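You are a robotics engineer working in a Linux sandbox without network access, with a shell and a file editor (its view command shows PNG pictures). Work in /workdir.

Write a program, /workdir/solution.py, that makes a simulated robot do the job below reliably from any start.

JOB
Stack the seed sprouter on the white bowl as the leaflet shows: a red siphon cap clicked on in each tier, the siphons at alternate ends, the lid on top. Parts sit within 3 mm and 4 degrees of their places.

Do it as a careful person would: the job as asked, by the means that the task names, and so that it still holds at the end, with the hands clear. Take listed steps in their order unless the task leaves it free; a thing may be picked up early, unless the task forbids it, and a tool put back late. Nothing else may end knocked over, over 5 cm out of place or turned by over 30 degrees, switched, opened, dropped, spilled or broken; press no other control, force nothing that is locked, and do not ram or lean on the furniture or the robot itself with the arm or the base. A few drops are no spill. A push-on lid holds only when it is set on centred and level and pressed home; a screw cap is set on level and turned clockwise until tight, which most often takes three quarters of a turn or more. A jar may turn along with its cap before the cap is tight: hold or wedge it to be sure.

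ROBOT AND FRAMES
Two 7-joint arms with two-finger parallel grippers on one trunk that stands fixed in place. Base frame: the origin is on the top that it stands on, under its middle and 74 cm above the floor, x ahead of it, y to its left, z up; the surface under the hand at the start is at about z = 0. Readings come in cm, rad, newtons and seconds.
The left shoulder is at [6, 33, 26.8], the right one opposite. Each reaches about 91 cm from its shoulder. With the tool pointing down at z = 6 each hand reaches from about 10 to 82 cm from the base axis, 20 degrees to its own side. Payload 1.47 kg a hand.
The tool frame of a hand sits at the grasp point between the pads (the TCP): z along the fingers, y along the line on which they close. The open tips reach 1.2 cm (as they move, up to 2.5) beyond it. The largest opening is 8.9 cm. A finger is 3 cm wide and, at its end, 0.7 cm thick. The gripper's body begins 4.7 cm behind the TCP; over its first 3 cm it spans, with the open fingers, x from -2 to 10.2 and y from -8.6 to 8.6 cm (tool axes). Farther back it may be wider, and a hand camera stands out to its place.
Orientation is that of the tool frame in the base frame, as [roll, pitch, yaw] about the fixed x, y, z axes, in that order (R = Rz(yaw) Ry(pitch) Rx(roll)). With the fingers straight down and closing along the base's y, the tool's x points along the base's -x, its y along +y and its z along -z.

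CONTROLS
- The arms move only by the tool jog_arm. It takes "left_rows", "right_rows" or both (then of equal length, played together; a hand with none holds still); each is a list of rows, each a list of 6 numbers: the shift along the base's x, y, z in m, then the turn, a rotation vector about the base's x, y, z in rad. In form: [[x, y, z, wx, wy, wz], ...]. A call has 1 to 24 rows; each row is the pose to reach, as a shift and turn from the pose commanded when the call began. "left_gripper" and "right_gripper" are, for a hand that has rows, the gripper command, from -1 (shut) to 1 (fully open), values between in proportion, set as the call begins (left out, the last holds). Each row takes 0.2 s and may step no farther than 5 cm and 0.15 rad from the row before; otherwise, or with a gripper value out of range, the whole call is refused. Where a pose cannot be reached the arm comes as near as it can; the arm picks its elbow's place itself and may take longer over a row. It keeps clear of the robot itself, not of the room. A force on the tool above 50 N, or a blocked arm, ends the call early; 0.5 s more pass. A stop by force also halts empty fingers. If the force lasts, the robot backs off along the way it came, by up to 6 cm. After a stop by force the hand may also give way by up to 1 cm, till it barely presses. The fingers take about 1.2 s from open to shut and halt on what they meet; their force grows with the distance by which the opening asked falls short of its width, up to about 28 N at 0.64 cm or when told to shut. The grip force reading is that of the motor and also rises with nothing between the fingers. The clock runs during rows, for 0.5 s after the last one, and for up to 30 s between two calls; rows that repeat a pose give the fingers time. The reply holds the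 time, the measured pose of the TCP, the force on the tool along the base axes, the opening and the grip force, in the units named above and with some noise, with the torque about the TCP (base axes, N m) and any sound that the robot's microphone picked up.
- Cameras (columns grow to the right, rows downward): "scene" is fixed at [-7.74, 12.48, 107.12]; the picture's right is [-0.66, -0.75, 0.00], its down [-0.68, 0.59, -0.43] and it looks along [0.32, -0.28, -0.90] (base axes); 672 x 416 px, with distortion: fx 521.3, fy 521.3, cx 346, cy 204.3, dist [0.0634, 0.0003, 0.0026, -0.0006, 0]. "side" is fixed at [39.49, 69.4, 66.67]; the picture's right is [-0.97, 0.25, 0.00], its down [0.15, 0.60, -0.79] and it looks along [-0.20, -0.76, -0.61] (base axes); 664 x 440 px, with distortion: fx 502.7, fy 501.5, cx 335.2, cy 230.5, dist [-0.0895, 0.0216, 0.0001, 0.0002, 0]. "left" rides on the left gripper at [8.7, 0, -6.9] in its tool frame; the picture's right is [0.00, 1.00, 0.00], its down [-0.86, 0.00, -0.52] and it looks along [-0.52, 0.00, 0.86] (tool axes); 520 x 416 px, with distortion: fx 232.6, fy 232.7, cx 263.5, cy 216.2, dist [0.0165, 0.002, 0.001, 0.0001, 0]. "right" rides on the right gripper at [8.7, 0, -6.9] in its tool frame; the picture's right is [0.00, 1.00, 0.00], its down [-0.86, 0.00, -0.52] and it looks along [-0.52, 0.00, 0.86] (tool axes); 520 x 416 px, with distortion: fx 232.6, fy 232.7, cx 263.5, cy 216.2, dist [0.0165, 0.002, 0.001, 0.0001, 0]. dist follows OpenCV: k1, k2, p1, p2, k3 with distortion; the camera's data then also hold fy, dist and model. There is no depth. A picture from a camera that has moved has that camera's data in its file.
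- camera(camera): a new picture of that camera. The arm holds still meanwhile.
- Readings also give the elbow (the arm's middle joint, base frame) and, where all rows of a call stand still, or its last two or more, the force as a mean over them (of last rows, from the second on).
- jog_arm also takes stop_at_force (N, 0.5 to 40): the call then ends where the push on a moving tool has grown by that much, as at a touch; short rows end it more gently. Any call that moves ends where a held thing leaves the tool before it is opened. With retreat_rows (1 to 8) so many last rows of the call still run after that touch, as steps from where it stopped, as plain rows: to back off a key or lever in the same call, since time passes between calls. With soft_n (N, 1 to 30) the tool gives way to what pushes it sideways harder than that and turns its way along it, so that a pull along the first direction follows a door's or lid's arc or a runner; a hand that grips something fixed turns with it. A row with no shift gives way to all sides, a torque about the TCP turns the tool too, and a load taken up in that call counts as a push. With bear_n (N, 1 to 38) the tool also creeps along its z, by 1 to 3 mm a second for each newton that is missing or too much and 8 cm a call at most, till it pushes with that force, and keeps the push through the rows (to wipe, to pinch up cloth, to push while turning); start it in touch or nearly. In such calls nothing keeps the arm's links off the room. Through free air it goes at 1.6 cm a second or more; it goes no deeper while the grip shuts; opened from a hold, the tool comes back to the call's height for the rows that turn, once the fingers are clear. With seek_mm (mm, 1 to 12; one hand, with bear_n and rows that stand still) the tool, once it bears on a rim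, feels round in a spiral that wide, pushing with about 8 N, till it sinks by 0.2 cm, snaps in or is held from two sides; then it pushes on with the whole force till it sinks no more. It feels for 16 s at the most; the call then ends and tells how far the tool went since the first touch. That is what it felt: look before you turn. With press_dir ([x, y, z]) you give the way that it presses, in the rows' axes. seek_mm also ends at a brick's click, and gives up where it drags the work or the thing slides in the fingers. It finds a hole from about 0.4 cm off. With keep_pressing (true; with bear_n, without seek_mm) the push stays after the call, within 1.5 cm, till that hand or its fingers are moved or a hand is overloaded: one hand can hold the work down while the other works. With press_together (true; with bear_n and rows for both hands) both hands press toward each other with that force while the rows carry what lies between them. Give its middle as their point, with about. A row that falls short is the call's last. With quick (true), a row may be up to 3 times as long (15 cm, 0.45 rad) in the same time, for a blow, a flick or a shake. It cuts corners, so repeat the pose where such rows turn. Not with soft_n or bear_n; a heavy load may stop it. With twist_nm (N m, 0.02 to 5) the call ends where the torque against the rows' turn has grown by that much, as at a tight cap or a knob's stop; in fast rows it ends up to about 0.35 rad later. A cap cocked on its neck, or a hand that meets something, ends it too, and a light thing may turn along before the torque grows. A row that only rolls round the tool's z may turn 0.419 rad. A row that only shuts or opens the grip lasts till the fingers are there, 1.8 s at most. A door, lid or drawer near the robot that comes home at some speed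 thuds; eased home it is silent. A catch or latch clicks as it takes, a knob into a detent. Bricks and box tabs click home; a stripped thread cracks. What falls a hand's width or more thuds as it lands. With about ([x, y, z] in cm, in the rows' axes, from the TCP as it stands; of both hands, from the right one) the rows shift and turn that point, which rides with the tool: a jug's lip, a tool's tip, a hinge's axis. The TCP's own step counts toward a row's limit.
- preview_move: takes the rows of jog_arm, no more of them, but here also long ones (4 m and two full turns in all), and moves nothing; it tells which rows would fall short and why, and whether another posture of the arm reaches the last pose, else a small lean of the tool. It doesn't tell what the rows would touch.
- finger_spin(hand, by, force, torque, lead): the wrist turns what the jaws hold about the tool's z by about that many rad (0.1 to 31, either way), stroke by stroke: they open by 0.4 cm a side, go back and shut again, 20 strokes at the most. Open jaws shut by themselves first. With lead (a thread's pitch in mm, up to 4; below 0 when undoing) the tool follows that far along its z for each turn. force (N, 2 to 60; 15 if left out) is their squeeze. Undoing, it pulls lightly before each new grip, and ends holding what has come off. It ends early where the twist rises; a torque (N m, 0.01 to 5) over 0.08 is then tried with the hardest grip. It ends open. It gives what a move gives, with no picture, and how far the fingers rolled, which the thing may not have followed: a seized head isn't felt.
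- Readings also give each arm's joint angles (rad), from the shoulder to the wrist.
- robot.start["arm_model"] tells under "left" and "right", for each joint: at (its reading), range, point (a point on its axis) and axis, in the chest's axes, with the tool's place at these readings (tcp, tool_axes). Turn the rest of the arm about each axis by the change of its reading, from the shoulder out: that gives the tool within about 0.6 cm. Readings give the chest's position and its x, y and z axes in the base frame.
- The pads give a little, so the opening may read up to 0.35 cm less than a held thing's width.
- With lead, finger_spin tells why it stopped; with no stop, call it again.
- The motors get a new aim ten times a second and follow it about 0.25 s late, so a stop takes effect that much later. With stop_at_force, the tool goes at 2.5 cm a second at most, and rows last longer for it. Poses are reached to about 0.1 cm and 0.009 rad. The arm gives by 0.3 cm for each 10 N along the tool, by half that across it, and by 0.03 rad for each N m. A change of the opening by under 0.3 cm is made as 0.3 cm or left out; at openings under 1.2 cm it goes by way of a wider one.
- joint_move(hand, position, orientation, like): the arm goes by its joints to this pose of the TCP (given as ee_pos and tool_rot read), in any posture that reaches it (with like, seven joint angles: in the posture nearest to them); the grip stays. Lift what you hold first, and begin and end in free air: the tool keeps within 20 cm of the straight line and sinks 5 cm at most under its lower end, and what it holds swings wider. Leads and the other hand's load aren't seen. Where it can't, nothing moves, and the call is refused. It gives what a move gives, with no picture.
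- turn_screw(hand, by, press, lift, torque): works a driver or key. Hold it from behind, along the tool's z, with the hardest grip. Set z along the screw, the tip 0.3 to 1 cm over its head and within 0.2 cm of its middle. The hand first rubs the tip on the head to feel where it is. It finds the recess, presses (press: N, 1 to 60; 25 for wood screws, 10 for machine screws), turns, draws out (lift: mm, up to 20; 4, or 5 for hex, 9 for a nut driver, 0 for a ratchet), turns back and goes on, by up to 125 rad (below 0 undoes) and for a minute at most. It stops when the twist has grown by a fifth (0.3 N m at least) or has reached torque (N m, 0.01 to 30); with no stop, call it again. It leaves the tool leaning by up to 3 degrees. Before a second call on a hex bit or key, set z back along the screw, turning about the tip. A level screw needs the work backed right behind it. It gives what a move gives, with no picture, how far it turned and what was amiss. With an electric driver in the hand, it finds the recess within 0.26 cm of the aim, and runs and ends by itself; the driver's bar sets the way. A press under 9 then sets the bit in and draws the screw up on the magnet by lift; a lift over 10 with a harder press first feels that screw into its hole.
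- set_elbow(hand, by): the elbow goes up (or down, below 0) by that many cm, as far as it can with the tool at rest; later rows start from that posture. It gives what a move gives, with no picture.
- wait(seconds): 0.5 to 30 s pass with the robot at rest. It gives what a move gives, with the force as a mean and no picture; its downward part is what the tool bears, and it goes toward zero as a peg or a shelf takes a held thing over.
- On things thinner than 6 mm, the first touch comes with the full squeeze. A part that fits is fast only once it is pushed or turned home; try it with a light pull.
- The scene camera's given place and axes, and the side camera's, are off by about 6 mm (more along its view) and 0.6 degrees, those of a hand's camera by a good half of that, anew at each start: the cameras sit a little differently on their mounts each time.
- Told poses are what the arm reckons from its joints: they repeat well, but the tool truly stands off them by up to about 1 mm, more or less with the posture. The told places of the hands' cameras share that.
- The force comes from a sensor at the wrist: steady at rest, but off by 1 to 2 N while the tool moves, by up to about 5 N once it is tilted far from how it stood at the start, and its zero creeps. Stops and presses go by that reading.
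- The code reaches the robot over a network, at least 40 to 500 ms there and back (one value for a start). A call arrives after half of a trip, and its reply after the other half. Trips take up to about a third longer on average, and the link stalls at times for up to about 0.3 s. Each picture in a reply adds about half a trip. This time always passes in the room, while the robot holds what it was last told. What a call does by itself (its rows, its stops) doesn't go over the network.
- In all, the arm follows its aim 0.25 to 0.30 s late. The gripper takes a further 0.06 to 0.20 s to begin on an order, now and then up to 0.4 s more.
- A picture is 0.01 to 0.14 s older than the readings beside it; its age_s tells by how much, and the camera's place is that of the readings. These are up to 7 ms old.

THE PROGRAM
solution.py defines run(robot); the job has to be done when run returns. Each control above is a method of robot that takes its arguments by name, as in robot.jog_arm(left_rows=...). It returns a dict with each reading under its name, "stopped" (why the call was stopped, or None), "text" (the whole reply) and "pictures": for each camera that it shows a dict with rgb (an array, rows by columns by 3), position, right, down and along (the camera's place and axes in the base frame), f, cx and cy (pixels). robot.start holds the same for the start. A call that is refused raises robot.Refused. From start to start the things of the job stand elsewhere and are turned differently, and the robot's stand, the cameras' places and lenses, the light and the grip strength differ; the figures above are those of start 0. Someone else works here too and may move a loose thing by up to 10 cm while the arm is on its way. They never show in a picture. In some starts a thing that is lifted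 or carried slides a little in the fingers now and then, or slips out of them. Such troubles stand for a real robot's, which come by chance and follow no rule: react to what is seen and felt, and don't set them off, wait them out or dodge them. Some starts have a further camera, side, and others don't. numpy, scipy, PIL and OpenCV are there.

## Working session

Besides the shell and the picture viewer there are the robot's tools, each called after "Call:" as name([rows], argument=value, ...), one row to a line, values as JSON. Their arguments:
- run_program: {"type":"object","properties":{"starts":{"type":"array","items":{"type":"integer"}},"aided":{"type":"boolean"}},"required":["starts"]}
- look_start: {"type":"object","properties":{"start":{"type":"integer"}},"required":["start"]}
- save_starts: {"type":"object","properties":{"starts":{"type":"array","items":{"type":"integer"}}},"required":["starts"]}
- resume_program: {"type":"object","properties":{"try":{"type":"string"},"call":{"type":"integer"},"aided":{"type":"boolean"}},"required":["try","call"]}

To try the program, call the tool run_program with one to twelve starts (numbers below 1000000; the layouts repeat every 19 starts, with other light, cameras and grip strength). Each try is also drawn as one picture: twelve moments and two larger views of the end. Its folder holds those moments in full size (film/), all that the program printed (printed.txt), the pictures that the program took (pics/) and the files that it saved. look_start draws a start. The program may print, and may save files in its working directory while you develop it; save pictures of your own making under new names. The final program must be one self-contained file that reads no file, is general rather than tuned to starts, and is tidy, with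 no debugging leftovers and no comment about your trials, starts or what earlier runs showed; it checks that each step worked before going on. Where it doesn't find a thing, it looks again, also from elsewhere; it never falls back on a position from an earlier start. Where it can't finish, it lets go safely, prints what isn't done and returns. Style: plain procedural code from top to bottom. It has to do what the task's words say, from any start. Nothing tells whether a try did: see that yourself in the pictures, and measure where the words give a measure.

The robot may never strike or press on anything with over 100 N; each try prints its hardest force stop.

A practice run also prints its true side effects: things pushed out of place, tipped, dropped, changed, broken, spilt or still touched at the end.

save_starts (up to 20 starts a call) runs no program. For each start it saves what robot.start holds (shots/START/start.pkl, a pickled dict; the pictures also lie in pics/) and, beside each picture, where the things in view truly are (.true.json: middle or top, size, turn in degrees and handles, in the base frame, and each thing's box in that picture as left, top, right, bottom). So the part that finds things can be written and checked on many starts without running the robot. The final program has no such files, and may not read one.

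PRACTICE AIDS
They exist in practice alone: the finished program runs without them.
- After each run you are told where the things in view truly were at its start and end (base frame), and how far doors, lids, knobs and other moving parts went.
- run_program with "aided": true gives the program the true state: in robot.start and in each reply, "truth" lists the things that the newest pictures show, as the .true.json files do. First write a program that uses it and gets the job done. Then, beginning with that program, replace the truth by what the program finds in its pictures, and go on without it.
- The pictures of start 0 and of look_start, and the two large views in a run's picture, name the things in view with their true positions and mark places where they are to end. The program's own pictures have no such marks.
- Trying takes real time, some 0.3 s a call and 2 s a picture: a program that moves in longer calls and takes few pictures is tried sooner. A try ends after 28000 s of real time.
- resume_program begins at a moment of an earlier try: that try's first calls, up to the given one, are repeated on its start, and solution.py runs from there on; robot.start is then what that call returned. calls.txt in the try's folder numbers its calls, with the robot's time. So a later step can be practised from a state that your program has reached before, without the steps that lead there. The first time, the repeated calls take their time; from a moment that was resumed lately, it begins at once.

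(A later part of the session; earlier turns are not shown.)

```bash
cd /workdir; cat src/a_head.py src/b_motion.py
```

```text
"""Stack the seed sprouter on its bowl in the leaflet's order: tier, cap, tier, cap, tier, cap, lid.

Lengths are in cm, forces in N.  A thing is a dict with its kind, its place p and its axes R.
The origin of a bowl or tier is the middle of its rim, with x toward the (first) siphon; that of
the lid is the middle of its upper face; that of a cap is its middle, with z toward its shut end.
"""
import cv2
import numpy as np
from scipy.ndimage import gaussian_filter1d, map_coordinates
from scipy.optimize import least_squares
from scipy.spatial.distance import cdist
from scipy.spatial.transform import Rotation

# ---------------------------------------------------------------- the parts

HALF_LENGTH, HALF_WIDTH, CORNER = 7.5, 5.0, 1.6
WALL = 0.28
BOWL_HEIGHT = 4.8
TIER_RISE = 3.4             # from rim to rim in the stack
FOOT = 0.6                  # how far a tier or the lid reaches into the rim below it
LID_PLATE = 0.3
KNOB_RADIUS, KNOB_HEIGHT = 1.1, 2.0
CAP_RADIUS, CAP_HALF = 0.85, 1.1
SPIGOT = np.array([4.85, 0.0, -3.2])     # the cap's seat in a tier
BOARD = 0.9
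LEAFLET_HALF, LEAFLET_SLOPE, LEAFLET_HEIGHT = 21.0, 13.5, 26.5
LEAFLET_DEPTH = 19.3        # with its stand, which reaches nearly to the back wall
SHELF_DEPTH, SHELF_HEIGHT = 22.5, 72.0      # on that wall, with room to spare; its brackets slope down to the wall
COLOUR = {"bowl": "white", "tier": "green", "lid": "white", "cap": "red"}
# How far a standing thing's place (cm) and turn (rad) may be off a rough sighting.
STANDING = {"bowl": (3, 3, 0.05, 1e-3, 1e-3, 0.2), "tier": (3, 3, 0.5, 0.01, 0.01, 0.2),
            "lid": (3, 3, 0.7, 0.1, 0.1, 0.2)}
# The same for a held thing, along and about the tool's axes.
SLIDE = {"tier": (0.4, 0.05, 0.3, 0.01, 0.06, 0.005), "lid": (0.3, 0.1, 0.2, 0.005, 0.05, 0.05),
         "cap": (0.15, 0.04, 0.15, 0.001, 0.001, 0.001)}
OPEN_GAP = {"tier": 2.5, "lid": 4.2, "cap": 3.2}
HELD_GAP = {"tier": (0.12, 0.6), "lid": (1.5, 2.7), "cap": (1.3, 2.95)}
# Where to aim, off the measured seat, as long as a part does not go in.
NUDGES = ((0, 0), (0, 0), (0.14, 0.12), (-0.14, -0.12), (0.14, -0.12), (-0.14, 0.12))
DEPTH = {"bowl": BOWL_HEIGHT, "tier": TIER_RISE + FOOT, "lid": LID_PLATE + FOOT}

# ---------------------------------------------------------------- the robot

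HANDS = ("right", "left")
MIRROR = {"left": -1.0, "right": 1.0}
SHOULDER = {"left": np.array([6.0, 33.0, 26.8]), "right": np.array([6.0, -33.0, 26.8])}
LINKS = np.array([[0, 0, 0], [0, 0, 0], [0, 0, 29.3], [5.25, 0, 0], [-7.75, 0, 34.25], [0, 0, 0], [-7.6, 0, 9.7]])
JOINT_MIN = np.array([-3.05, -1.4, -1.6, 0.45, -2.1, 0.0, -3.05])
JOINT_MAX = np.array([3.05, 2.05, 1.6, 3.159, 2.1, 3.10, 3.05])
JOINT_SPARE = np.array([0.25, 0.35, 0.25, 0.14, 0.2, 0.15, 0.25])
SELF_ROOM = 3.6             # the robot keeps this far from its own links
FOOT_ROOM = 8.4             # and a hand this far from the axis of either arm's foot
LOW_SLACK = 0.6             # low over the table its finger tips may come nearer by this much
# Balls that fill the right arm (the left one mirrors it): link, place in the link's frame, radius.
ARM_BALLS = np.array([
    (0, 0, 0, -28.8, 5.0), (0, 0, 0, -22, 4.8), (0, 0, 0, -17, 4.6), (0, 0, 0, -12, 4.6), (0, 0, 0, -6, 4.8),
    (0, 0, 0, 0, 5), (1, 0, 7.5, 0, 5), (1, 0, 7.5, 6, 4.6), (1, 0, 7.5, 12, 5), (1, 0, 0, 12, 5),
    (1, 0, 0, 18, 4.6), (2, 2, 0, -6, 5), (2, 2.5, 0.5, -1, 7.5), (3, 0, -7.5, 0, 4.8), (3, -7.75, -7.5, 7.75, 4.8),
    (3, -7.75, 0, 8, 4.8), (3, -7.75, 0, 14, 4.2), (4, 0, 0, -15, 4.2), (4, 0, -3, -10, 3.6), (4, 0, -7, -5, 3.4),
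    (4, 0, -7, 0, 4), (5, 0, 0, 0, 4.2), (5, 0, 3, 0, 4), (5, -7.6, 0, -3, 4.6), (5, -7.6, 0, 4, 4.2)])
# The post between the arms, as balls in the base frame.
POST_BALLS = np.array([(0, 0, 0, 6), (5, 0, 9, 4.5), (0, 0, 9, 4.5), (-7, 0, 9, 4.5)]
                      + [(-0.255 * (z - 10), 0, z, 3) for z in range(14, 75, 4)])
CAMERA_PLACE = np.array([8.66, 0.0, -6.88])         # in the tool frame
CAMERA_SLANT = 31.1
CAMERA_ALONG = np.array([-np.sin(np.radians(CAMERA_SLANT)), 0.0, np.cos(np.radians(CAMERA_SLANT))])
CAMERA_DOWN = np.cross(CAMERA_ALONG, [0.0, 1.0, 0.0])
MOUNT_DOUBT = np.array([0.25, 0.25, 0.5, 0.005, 0.005, 0.005])
ARM_DOUBT = 0.04            # how far the tool may stand off its told place
LOOKOUT = np.array([0.0, -0.95, 0.0, 2.42, 0.2, 1.42, 0.0])
PARKED = np.array([0.0, -0.7, 0.0, 1.7, 0.0, 2.0, 0.0])
BLUR = 0.25                 # pixels
WIDE = 8.9
PAD_HALF = 1.5
LEANS = (-40, -30, -15, 0, 15, 30, 45, 50, 60)      # of the tool, in degrees, at which it can work on the table
DETOUR = 15.0               # the cost of a grip with which a thing has to be set down and taken again
SAFE_HEIGHT = 5.6           # over all that lies loose on the table
LOW_HEIGHT = 3.3            # over the loose caps; a cap is carried no higher than it has to be
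UP = np.array([0.0, 0.0, 1.0])

# What the program knows: the newest readings, the cameras' corrections and the things on the table.
state = {}


def turn(axis, degrees):
    return Rotation.from_euler(axis, degrees, degrees=True).as_matrix()


def unit(v):
    return v / np.maximum(np.linalg.norm(v, axis=-1, keepdims=True), 1e-9)


def heading_of(v):
    return np.degrees(np.arctan2(v[1], v[0]))


def yaw_of(R):
    return heading_of(R[:, 0])


def tilt_of(R):
    return np.degrees(np.arccos(np.clip(R[2, 2], -1, 1)))


def angle_between(A, B):
    return np.degrees(Rotation.from_matrix(A @ B.T).magnitude())


def wrap(degrees):
    return (degrees + 180) % 360 - 180


def thing(kind, p, R):
    return {"kind": kind, "p": np.array(p, float), "R": np.array(R, float)}


def tool_axes(yaw, lean=0.0):
    """Fingers down, camera toward yaw; a lean above 0 raises the camera's side."""
    return turn("z", yaw) @ turn("y", -lean) @ np.diag([1.0, -1.0, -1.0])


def tip_reach(gap):
    """How far the finger tips stand beyond the TCP at this opening."""
    return np.sqrt(5.5 ** 2 - (gap / 2 - 0.9) ** 2) - 3.0


def other(hand):
    return "left" if hand == "right" else "right"


# ---------------------------------------------------------------- kinematics

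def forward(hand, q):
    """For many sets of joint angles: TCP, tool axes, and each link's origin and axes."""
    q = np.atleast_2d(q)
    R = np.tile(np.eye(3), (len(q), 1, 1))
    p = np.tile(SHOULDER[hand], (len(q), 1))
    origins, frames = [], []
    for i in range(7):
        p = p + R @ LINKS[i]
        angle = q[:, i:i + 1] * (1.0 if i % 2 else MIRROR[hand])
        c, s = np.cos(angle), np.sin(angle)
        x, y, z = R[:, :, 0], R[:, :, 1], R[:, :, 2]
        R = np.stack([c * x - s * z, y, s * x + c * z] if i % 2 else [c * x + s * y, c * y - s * x, z], -1)
        origins.append(p)
        frames.append(R)
    return p + 15.0 * R[:, :, 2], R * [-1, -1, 1], np.stack(origins, 1), np.stack(frames, 1)


def inverse(hand, p, R, q, rounds):
    """Joint angles near q that reach the poses p, R, and which of them do."""
    q = np.array(q, float)
    miss = np.ones(len(q))
    for _ in range(rounds):
        unmet = np.flatnonzero(miss > 5e-4)
        if not len(unmet):
            break
        tcp, tool, origins, frames = forward(hand, q[unmet])
        axes = np.where((np.arange(7) % 2 == 1)[:, None], frames[..., 1], MIRROR[hand] * frames[..., 2])
        error = np.hstack([(p[unmet] - tcp) / 25, Rotation.from_matrix(R[unmet] @ tool.transpose(0, 2, 1)).as_rotvec()])
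        J = np.concatenate([np.cross(axes, tcp[:, None] - origins) / 25, axes], 2)
        step = (J @ np.linalg.solve(J.transpose(0, 2, 1) @ J + 1e-3 * np.eye(6), error[..., None]))[..., 0]
        q[unmet] += step * np.minimum(1, 0.5 / (np.abs(step).max(1, keepdims=True) + 1e-9))
        miss[unmet] = np.abs(error).max(1)
    return q, miss < 2e-3


def first_guesses(hand, p, R):
    """Postures to begin the search from: the elbow up or to a side."""
    w = p - 24.7 * R[:, :, 2] - SHOULDER[hand]
    heading = np.arctan2(w[:, 1], w[:, 0])
    pitch = np.arctan2(R[:, 0, 2] * np.cos(heading) + R[:, 1, 2] * np.sin(heading), R[:, 2, 2]) % (2 * np.pi)
    guesses = []
    for swivel, roll in ((0, 0), (0.6, 0), (-0.6, 0), (0.7, 1.2), (-0.7, -1.2)):
        out = np.maximum(np.hypot(w[:, 0], w[:, 1]) - 7 * np.cos(roll), 5)
        d = np.clip(np.hypot(out, w[:, 2]), 16, 63)
        q2 = 1.394 - np.arctan2(w[:, 2], out) - np.arccos((29.77 ** 2 + d * d - 35.12 ** 2) / (2 * 29.77 * d))
        q4 = 3.542 - np.arccos((29.77 ** 2 + 35.12 ** 2 - d * d) / (2 * 29.77 * 35.12))
        zero = np.zeros(len(p))
        q = np.stack([MIRROR[hand] * heading - swivel, q2, zero + swivel, q4, zero + roll, pitch - q2 - q4, zero], 1)
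        rest = forward(hand, q)[1].transpose(0, 2, 1) @ R
        q[:, 6] = MIRROR[hand] * np.arctan2(rest[:, 1, 0] - rest[:, 0, 1], rest[:, 0, 0] + rest[:, 1, 1])
        guesses.append(q)
    return np.stack(guesses, 1)


# ---------------------------------------------------------------- keeping clear

def hand_balls(gap):
    """Balls that fill a hand, in the tool frame: place, radius, and the room that each is to keep."""
    tip = tip_reach(gap)
    balls = [(0, 0, -16.5, 4.4, 0.8), (9.3, 0, -8.3, 2.0, 0.5), (6, 0, -10.7, 1.2, 0.5)]
    for s in (-1, 1):
        balls += [(0, 2 * s, -8, 3.3, 0.6), (0, 1.3 * s, -12, 3.7, 0.6), (1.5, 3.6 * s, -6, 1.6, 0.5),
                  (-1.2, 3.6 * s, -6, 1.6, 0.5), (-4.5, 0.8 * s, -9.4, 1.9, 0.4),
                  (0, s * (4 + 0.37 * gap), -4.9, 1.4, 0.4), (0, s * (gap / 2 + 1.3), tip - 4.4, 1.3, 0.3)]
        balls += [(x, s * (gap / 2 + 0.35), tip - 0.35, 0.36, 0.1) for x in (-1.15, -0.4, 0.4, 1.15)]
        balls += [(x, s * (gap / 2 + 0.65), tip - z, 0.66, 0.1) for x in (-0.9, 0, 0.9) for z in (1.7, 2.9)]
    return np.array(balls)


def outline(inset=0.0, per_side=0):
    """Points round the rounded rectangle of bowl, tiers and lid."""
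    points = []
    for k, (sx, sy) in enumerate(((1, 1), (-1, 1), (-1, -1), (1, -1))):
        angles = (k + np.linspace(0, 1, 7)) * np.pi / 2
        arc = (CORNER - inset) * np.stack([np.cos(angles), np.sin(angles)], 1)
        points.append(arc + [sx * (HALF_LENGTH - CORNER), sy * (HALF_WIDTH - CORNER)])
    for k in range(4):
        points[k] = np.vstack([points[k], np.linspace(points[k][-1], points[(k + 1) % 4][0], per_side + 2)[1:-1]])
    return np.vstack(points)


def load_balls(load):
    """Balls round a held thing, whose pose is given in the tool frame."""
    if load["kind"] == "cap":
        return np.array([[*load["p"], 1.0, 0.0]])
    ring = outline(0.5, 4)[::2]
    heights = {-0.5, 0.5 - DEPTH[load["kind"]]}
    points = np.vstack([np.c_[ring, np.full(len(ring), z)] for z in heights]) @ load["R"].T + load["p"]
    return np.c_[points, np.full(len(points), 0.5), np.full(len(points), 0.3)]


def robot_balls(hand, q, gap, load=None):
    """Centres of the balls of an arm, its hand and its load; their radii, room and link numbers."""
    tcp, tool, origins, frames = forward(hand, q)
    links = ARM_BALLS[:, 0].astype(int)
    local = ARM_BALLS[:, 1:4] * [1, MIRROR[hand], 1]
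    arm = origins[:, links] + np.einsum("nkij,kj->nki", frames[:, links], local)
    end = hand_balls(gap) if load is None else np.vstack([hand_balls(gap), load_balls(load)])
    centres = np.concatenate([arm, tcp[:, None] + end[:, :3] @ tool.transpose(0, 2, 1)], 1)
    return (centres, np.r_[ARM_BALLS[:, 4], end[:, 3]], np.r_[np.full(len(links), 1.0), end[:, 4]],
            np.r_[links, np.full(len(end), 7)])


def prism_distance(across, z, bottom, top):
    along = np.maximum(z - top, bottom - z)
    return np.hypot(np.maximum(across, 0), np.maximum(along, 0)) + np.minimum(np.maximum(across, along), 0)


def across_outline(points):
    """Signed distance from the rounded rectangle, as seen from above."""
    a, b = np.abs(points[..., 0]) - HALF_LENGTH + CORNER, np.abs(points[..., 1]) - HALF_WIDTH + CORNER
    return np.hypot(np.maximum(a, 0), np.maximum(b, 0)) + np.minimum(np.maximum(a, b), 0) - CORNER


def distance_to(item, points):
    """Signed distance of points from a thing."""
    v = (points - item["p"]) @ item["R"]
    x, y, z = v[..., 0], v[..., 1], v[..., 2]
    if item["kind"] == "cap":
        return prism_distance(np.hypot(x, y) - CAP_RADIUS, z, -CAP_HALF, CAP_HALF)
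    if item["kind"] == "leaflet":
        ramp = (z * LEAFLET_SLOPE - x * LEAFLET_HEIGHT) / np.hypot(LEAFLET_SLOPE, LEAFLET_HEIGHT)
        margin = np.clip(0.2 + z / 7, 0.2, 1.5)
        return np.maximum(np.maximum(ramp, z - LEAFLET_HEIGHT), np.abs(y) - LEAFLET_HALF) - margin
    across = across_outline(v)
    if item["kind"] == "lid":
        knob = prism_distance(np.hypot(x, y) - KNOB_RADIUS, z, 0, KNOB_HEIGHT)
        return np.minimum(prism_distance(across, z, -DEPTH["lid"], 0), knob)
    if item["kind"] == "stack":
        return prism_distance(across, z, -item["p"][2], 0)
    bottom = -DEPTH[item["kind"]]
    walls = prism_distance(np.abs(across + WALL / 2) - WALL / 2, z, bottom, 0)
    return np.minimum(walls, prism_distance(across, z, bottom, bottom + 0.6))


def stack_parts():
    """The bowl and what has been stacked on it."""
    bowl = state["bowl"]
    if bowl is None:
        return []
    return [bowl] + [tier_seat(level) for level in range(state["level"])]


def solid_stack():
    """The stack as one block, which a travelling hand stays out of."""
    return [{**top, "kind": "stack"} for top in stack_parts()[-1:]]


def tier_seat(level):
    """Where the tier of this level belongs: the siphons lie at alternate ends."""
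    bowl = state["bowl"]
    return thing("tier", bowl["p"] + UP * TIER_RISE * (level + 1), bowl["R"] @ turn("z", 180 * level))


def obstacles(spare=()):
    items = stack_parts() + state["tiers"] + state["caps"] + [state["lid"], state["leaflet"]]
    return [item for item in items if item is not None and not any(item is s for s in spare)]


def ball_gaps(centres, radii, balls):
    gaps = cdist(centres.reshape(-1, 3), balls[:, :3]) - balls[:, 3]
    return gaps.min(1).reshape(centres.shape[:2]) - radii


def clearances(hand, q, gap, load, items, floor, partner=PARKED):
    """For each posture, the room to spare toward each thing in turn; below 0 it comes too near."""
    centres, radii, room, links = robot_balls(hand, q, gap, load)
    moving = links >= 1
    C, r = centres[:, moving], radii[moving] + room[moving]
    ground = np.maximum(np.where(room[moving] > 0.35, BOARD, -1.0), floor)
    front = state["front"] - C[..., 0]
    shelf = np.maximum(front - SHELF_DEPTH, 0.9 * (SHELF_HEIGHT - C[..., 2]) + 0.4 * (front - SHELF_DEPTH))
    spaces = [space - r for space in (C[..., 2] - ground, C[..., 1] - state["side"], front, shelf)]
    spaces += [distance_to(item, C) - r for item in items]
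    rest, rest_radii = robot_balls(other(hand), partner, WIDE)[:2]
    slim = radii - LOW_SLACK * (centres[..., 2] < 3.0) * (links == 7)
    spaces += [ball_gaps(C, slim[:, moving] + SELF_ROOM, balls) for balls in (POST_BALLS, np.c_[rest[0], rest_radii])]
    for top in SHOULDER.values():
        v = centres[:, links == 7] - top
        spaces.append(np.maximum(np.hypot(v[..., 0], v[..., 1]) - FOOT_ROOM, v[..., 2]) - slim[:, links == 7])
    for near, far, margin in ((links <= 1, links >= 4, SELF_ROOM), ((links == 2) | (links == 3), links >= 5, 0.5),
                              (links == 4, links == 7, 0.5)):
        gaps = np.linalg.norm(centres[:, near, None] - centres[:, None, far], axis=3)
        spaces.append((gaps - radii[near, None] - slim[:, None, far]).min(2) - margin)
    return np.stack([space.min(1) for space in spaces], 1)


def best_postures(hand, routes, gap, load, spare, floor):
    """Routes are lists of tool poses that lie a short straight move apart.

    Gives the cost of each route (inf: not to be done) and the posture at its last pose.
    """
    places = np.array([[p for p, _ in route] for route in routes])
    axes = np.array([[R for _, R in route] for route in routes])
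    q = first_guesses(hand, places[:, 0], axes[:, 0])
    owner = np.repeat(np.arange(len(routes)), q.shape[1])
    q = q.reshape(-1, 7)
    cost = np.zeros(len(q))
    for k in range(places.shape[1]):
        q, good = inverse(hand, places[owner, k], axes[owner, k], q, 12 if k else 25)
        if k == 0:
            q = np.where(np.arange(7) % 2 == 0, (q + np.pi) % (2 * np.pi) - np.pi, q)
        good &= ((q > JOINT_MIN + JOINT_SPARE) & (q < JOINT_MAX - JOINT_SPARE)).all(1)
        good &= np.linalg.norm((forward(hand, q)[2][:, 5] - SHOULDER[hand])[:, :2], axis=1) > 9
        q, owner, cost = q[good], owner[good], cost[good]
        if not len(q):
            break
        room = clearances(hand, q, gap, load, obstacles(spare), floor).min(1)
        awkward = (np.maximum(np.abs(q) - [1.6, 9, 0, 2.9, 0, 9, 2.3], 0) @ [4, 0, 0.6, 3, 0.4, 0, 1]
                   + np.maximum([0, 0, 0, 0.9, 0, 0.35, 0] - np.abs(q), 0) @ [0, 0, 0, 4, 0, 3, 0])
        cost += (awkward + 1.5 * np.maximum(1 - room, 0)) / places.shape[1]
        q, owner, cost = q[room > 0], owner[room > 0], cost[room > 0]
    cost += (0.15 if state["load"][hand] is None else 0.5) * np.abs(q - joints(hand)).max(1, initial=0)
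    for posture in state["unreached"][hand]:
        cost += 3.0 * (np.abs(q - posture).max(1, initial=0) < 0.25)
    costs, postures = np.full(len(routes), np.inf), np.zeros((len(routes), 7))
    for i in np.argsort(-cost):
        costs[owner[i]], postures[owner[i]] = cost[i], q[i]
    return costs, postures


def choose(hand, options, gap, load=None, spare=(), floor=-0.5):
    """The cheapest of these options (each has a cost and a route) that the hand can do, with its posture, or None."""
    options = sorted(options, key=lambda option: option["cost"])
    best = None
    for k in range(0, len(options), 24):
        batch = options[k:k + 24]
        if best and batch[0]["cost"] + 0.4 > best["cost"]:
            break
        costs, postures = best_postures(hand, [option["route"] for option in batch], gap, load, spare, floor)
        for option, cost, posture in zip(batch, costs + [option["cost"] for option in batch], postures):
            if cost < (best["cost"] if best else np.inf):
                best = {**option, "cost": cost, "hand": hand, "posture": posture}
    return best


def cheapest(plans):
    return min((plan for plan in plans if plan), key=lambda plan: plan["cost"], default=None)


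def lowest(p, R, gap, load=None):
    """The height of the lowest point of a hand and its load."""
    balls = hand_balls(gap) if load is None else np.vstack([hand_balls(gap), load_balls(load)])
    return (p[2] + balls[:, :3] @ R[2] - balls[:, 3] - balls[:, 4]).min()


def travel_height(load):
    return LOW_HEIGHT if load is not None and load["kind"] == "cap" else SAFE_HEIGHT


def hover_over(p, R, gap, load, height=SAFE_HEIGHT, way=UP):
    """The pose over this one from which the hand may travel."""
    return p + way * max(3.0, height + 0.8 - lowest(p, R, gap, load)), R


def line_between(a, b):
    return np.linspace(a, b, int(np.abs(b - a)[:6].max() / 0.06 + np.abs(b - a)[6] / 0.15) + 3)


def simple_paths(hand, start, goal):
    """Paths to try first: straight, round a corner (some joints move first, or last), or with the hand higher."""
    paths = [[goal]]
    for first in ([1], [1, 3, 5], [0, 2, 4, 6], [0, 2, 3, 4, 5, 6]):
        via = np.where(np.isin(np.arange(7), first), goal, start)
        if forward(hand, via)[1][0, 2, 2] < -0.75:
            paths.append([via, goal])
    tcp, tool = forward(hand, np.array([start, goal]))[:2]
    for higher in (4, 8, 14):
        (a, b), good = inverse(hand, tcp + UP * higher, tool, np.array([start, goal]), 20)
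        if good.all() and (np.array([a, b]) > JOINT_MIN).all() and (np.array([a, b]) < JOINT_MAX).all():
            paths += [[a, goal], [b, goal], [a, b, goal]]
    return paths


def arched_paths(hand, start, goal):
    """Paths on which the tool goes in a flat arch, over or round what is in its way."""
    tcp = forward(hand, np.array([start, goal]))[0]
    bulges = np.array([(x, 0, z) for x in (0, -7, -14, 7) for z in (1.5, 4, 7, 11, 16)])
    paths = []
    for count in (1, 2, 3, 5):
        share = np.arange(1, count + 1)[:, None] / (count + 1)
        line = np.tile(start + share * (goal - start), (len(bulges), 1))
        places = tcp[0] + share * (tcp[1] - tcp[0]) + bulges[:, None] * np.minimum(1.5 * np.sin(np.pi * share), 1)
        vias, good = inverse(hand, places.reshape(-1, 3), forward(hand, line)[1], line, 20)
        good &= ((vias > JOINT_MIN + JOINT_SPARE) & (vias < JOINT_MAX - JOINT_SPARE)).all(1)
        paths += [[*path, goal] for path in vias.reshape(-1, count, 7)[good.reshape(-1, count).all(1)]]
    return paths


def loftiness(hand, postures):
    """How high and how long a path carries a thing."""
    return sum((forward(hand, np.linspace(a, b, 7))[0][:, 2] ** 2).mean() * (1 + np.abs(b - a).max())
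               for a, b in zip(postures, postures[1:]))


def find_path(hand, goal, gap, load):
    """Postures to pass through on the way to goal, or None.  A load is carried by a short, low way."""
    start = joints(hand)
    scene = (gap, load, obstacles() + solid_stack(), travel_height(load), joints(other(hand)))
    least = np.minimum(clearances(hand, np.array([start, goal]), *scene).min(0) - 0.05, 0)

    def free(a, b):
        line = line_between(a, b)
        line = np.linspace(a, b, 2 * len(line) - 1)
        ends = np.minimum(np.arange(len(line)), np.arange(len(line))[::-1])
        return (clearances(hand, line, *scene) > least + np.minimum(0.05 * ends, 0.4)[:, None]).all()

    paths = simple_paths(hand, start, goal)
    if load is not None:
        paths = sorted(paths + arched_paths(hand, start, goal), key=lambda path: loftiness(hand, [start] + path))
    for path in paths:
        if all(free(a, b) for a, b in zip([start] + path, path)):
            return path
    # Else grow random branches from both ends till they meet.
    tool = forward(hand, np.array([start, goal]))[1]
    random = np.random.default_rng(1)
    trees = [[[start]], [[goal]]]
    for k in range(400):
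        grow, meet = trees[k % 2], trees[1 - k % 2]
        base = grow[random.integers(len(grow))]
        via = base[-1] + random.uniform(0, 0.6) * (meet[0][0] - base[-1]) + random.normal(0, 0.35, 7)
        via = np.clip(via, JOINT_MIN + JOINT_SPARE, JOINT_MAX - JOINT_SPARE)
        _, axes, origins, _ = forward(hand, via)
        if origins[0, :, 2].max() < 78 and axes[0, 2, 2] < max(-0.75, *tool[:, 2, 2]) and free(base[-1], via):
            grow.append(base + [via])
            near = min(meet, key=lambda branch: np.abs(branch[-1] - via).sum() + len(branch))
            if free(via, near[-1]):
                path = grow[-1] + near[::-1]
                return (path[::-1] if k % 2 else path)[1:]
    return None


# ---------------------------------------------------------------- moving

def call(control, **arguments):
    """Use a control; keep its readings and what was heard."""
    reply = getattr(state["robot"], control)(**arguments)
    state["read"].update(reply)
    state["heard"] += str(reply.get("heard", ""))
    return reply


def joints(hand):
    return np.array(state["read"][hand + "_joint angles"], float)


def opening(hand):
    return state["read"][hand + "_finger_gap"]


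def force(hand):
    return np.array(state["read"][hand + "_contact_force"], float)


def pose(hand):
    read = state["read"]
    return np.array(read[hand + "_ee_pos"], float), Rotation.from_euler("xyz", read[hand + "_tool_rot"]).as_matrix()


def set_gap(hand, gap):
    command = float(np.clip(2 * gap / WIDE - 1, -1, 1))
    for _ in range(2):
        if gap == 0 or abs(opening(hand) - gap) > 0.3:
            call("jog_arm", **{hand + "_rows": [[0.0] * 6], hand + "_gripper": command})
        if gap == 0 and state["read"][hand + "_grasp_force"] > 10:
            break


def jog(hand, p, R=None, pace=2.5, **options):
    """A straight move to a pose, at pace cm a row; tells why it stopped, if it did."""
    p0, R0 = pose(hand)
    shift = (p - p0) / 100
    rotation = np.zeros(3) if R is None else Rotation.from_matrix(R @ R0.T).as_rotvec()
    count = int(np.clip(np.ceil(max(np.linalg.norm(p - p0) / pace, np.linalg.norm(rotation) / 0.1)), 1, 24))
    rows = [(np.r_[shift, rotation] * (k + 1) / count).tolist() for k in range(count)]
    return call("jog_arm", **{hand + "_rows": rows}, **options)["stopped"]


def elbow(hand, q):
    return forward(hand, q)[2][0, 3]


def settle(hand, p, R):
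    """Go to a near pose as exactly as the arm can; give up if it swings its elbow to get there."""
    expected = elbow(hand, inverse(hand, p[None], R[None], joints(hand)[None], 20)[0])
    for _ in range(3):
        now, axes = pose(hand)
        if np.linalg.norm(now - p) < 0.04 and angle_between(axes, R) < 0.3:
            break
        if jog(hand, p, R, pace=1.5) or np.linalg.norm(elbow(hand, joints(hand)) - expected) > 1.2:
            log("   UNSETTLED", hand, elbow(hand, joints(hand)) - expected)
            return False
    return np.linalg.norm(pose(hand)[0] - p) < 0.3


def lower(hand, p, R, touch=3.5, way=UP):
    """Go down to a pose, the last of it slowly, and stop at a touch; gives how far short the hand stays."""
    high = pose(hand)[0][2] - p[2] > 1.7
    if not (high and jog(hand, p + way * 1.2, R, pace=0.35, stop_at_force=touch + 1)):
        jog(hand, p, R, pace=0.12, stop_at_force=touch)
    log("   lowered", pose(hand)[0] - p, force(hand))
    return pose(hand)[0][2] - p[2]


def rise(hand, by, pace=1.5):
    return jog(hand, pose(hand)[0] + UP * by, pace=pace)


def come_clear(hand):
    """Go straight up till the hand and its load are clear of all things."""
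    for _ in range(8):
        gap, load = opening(hand), state["load"][hand]
        missing = travel_height(load) + 0.2 - lowest(*pose(hand), gap, load)
        centres, radii, _, links = robot_balls(hand, joints(hand), gap, load)
        rooms = [(distance_to(block, centres) - radii)[0, links == 7].min() for block in solid_stack()]
        if missing < 0 and all(room > 0.7 for room in rooms):
            break
        rise(hand, max(missing + 0.6, 2.0), pace=1.2)


def joint_line(hand, line):
    """Go along a line of postures.  In a long move the arm may swing its elbow, so those by the wall are kept short."""
    tcp, tool = forward(hand, line)[:2]
    centres, radii = robot_balls(hand, line, WIDE)[:2]
    straight = np.linalg.norm(tcp - np.linspace(tcp[0], tcp[-1], len(tcp)), axis=1).max() < 10
    straight &= min(tcp[0, 2], tcp[-1, 2]) - tcp[:, 2].min() < 3
    short = len(line) <= 8
    if short or (straight and (centres[..., 1] - radii).min() > state["side"] + 6):
        try:
            return not call("joint_move", hand=hand, position=tcp[-1].tolist(), like=line[-1].tolist(),
                            orientation=Rotation.from_matrix(tool[-1]).as_euler("xyz").tolist())["stopped"]
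        except state["robot"].Refused:
            log("REFUSED", hand, joints(hand), line[-1])
            if short:
                return not jog(hand, tcp[-1], tool[-1], pace=1.5) and np.linalg.norm(pose(hand)[0] - tcp[-1]) < 0.6
    half = len(line) // 2
    return joint_line(hand, line[:half + 1]) and joint_line(hand, line[half:])


def go_to(hand, goal):
    """Take the hand, and what it holds, to a posture through free air."""
    if np.abs(joints(hand) - goal).max() < 0.03:
        return True
    come_clear(hand)
    path = find_path(hand, goal, opening(hand), state["load"][hand])
    log("NO PATH", hand, joints(hand), goal) if path is None else None
    return path is not None and all(joint_line(hand, line_between(joints(hand), q)) for q in path)


def travel(plan):
    """Park the other arm and go to a plan's posture."""
    idle = other(plan["hand"])
    if np.abs(joints(idle) - PARKED).max() > 0.2 and not (go_to(idle, LOOKOUT) and go_to(idle, PARKED)):
        return False
    if go_to(plan["hand"], plan["posture"]):
        return True
    state["unreached"][plan["hand"]].append(plan["posture"])
    return False
```

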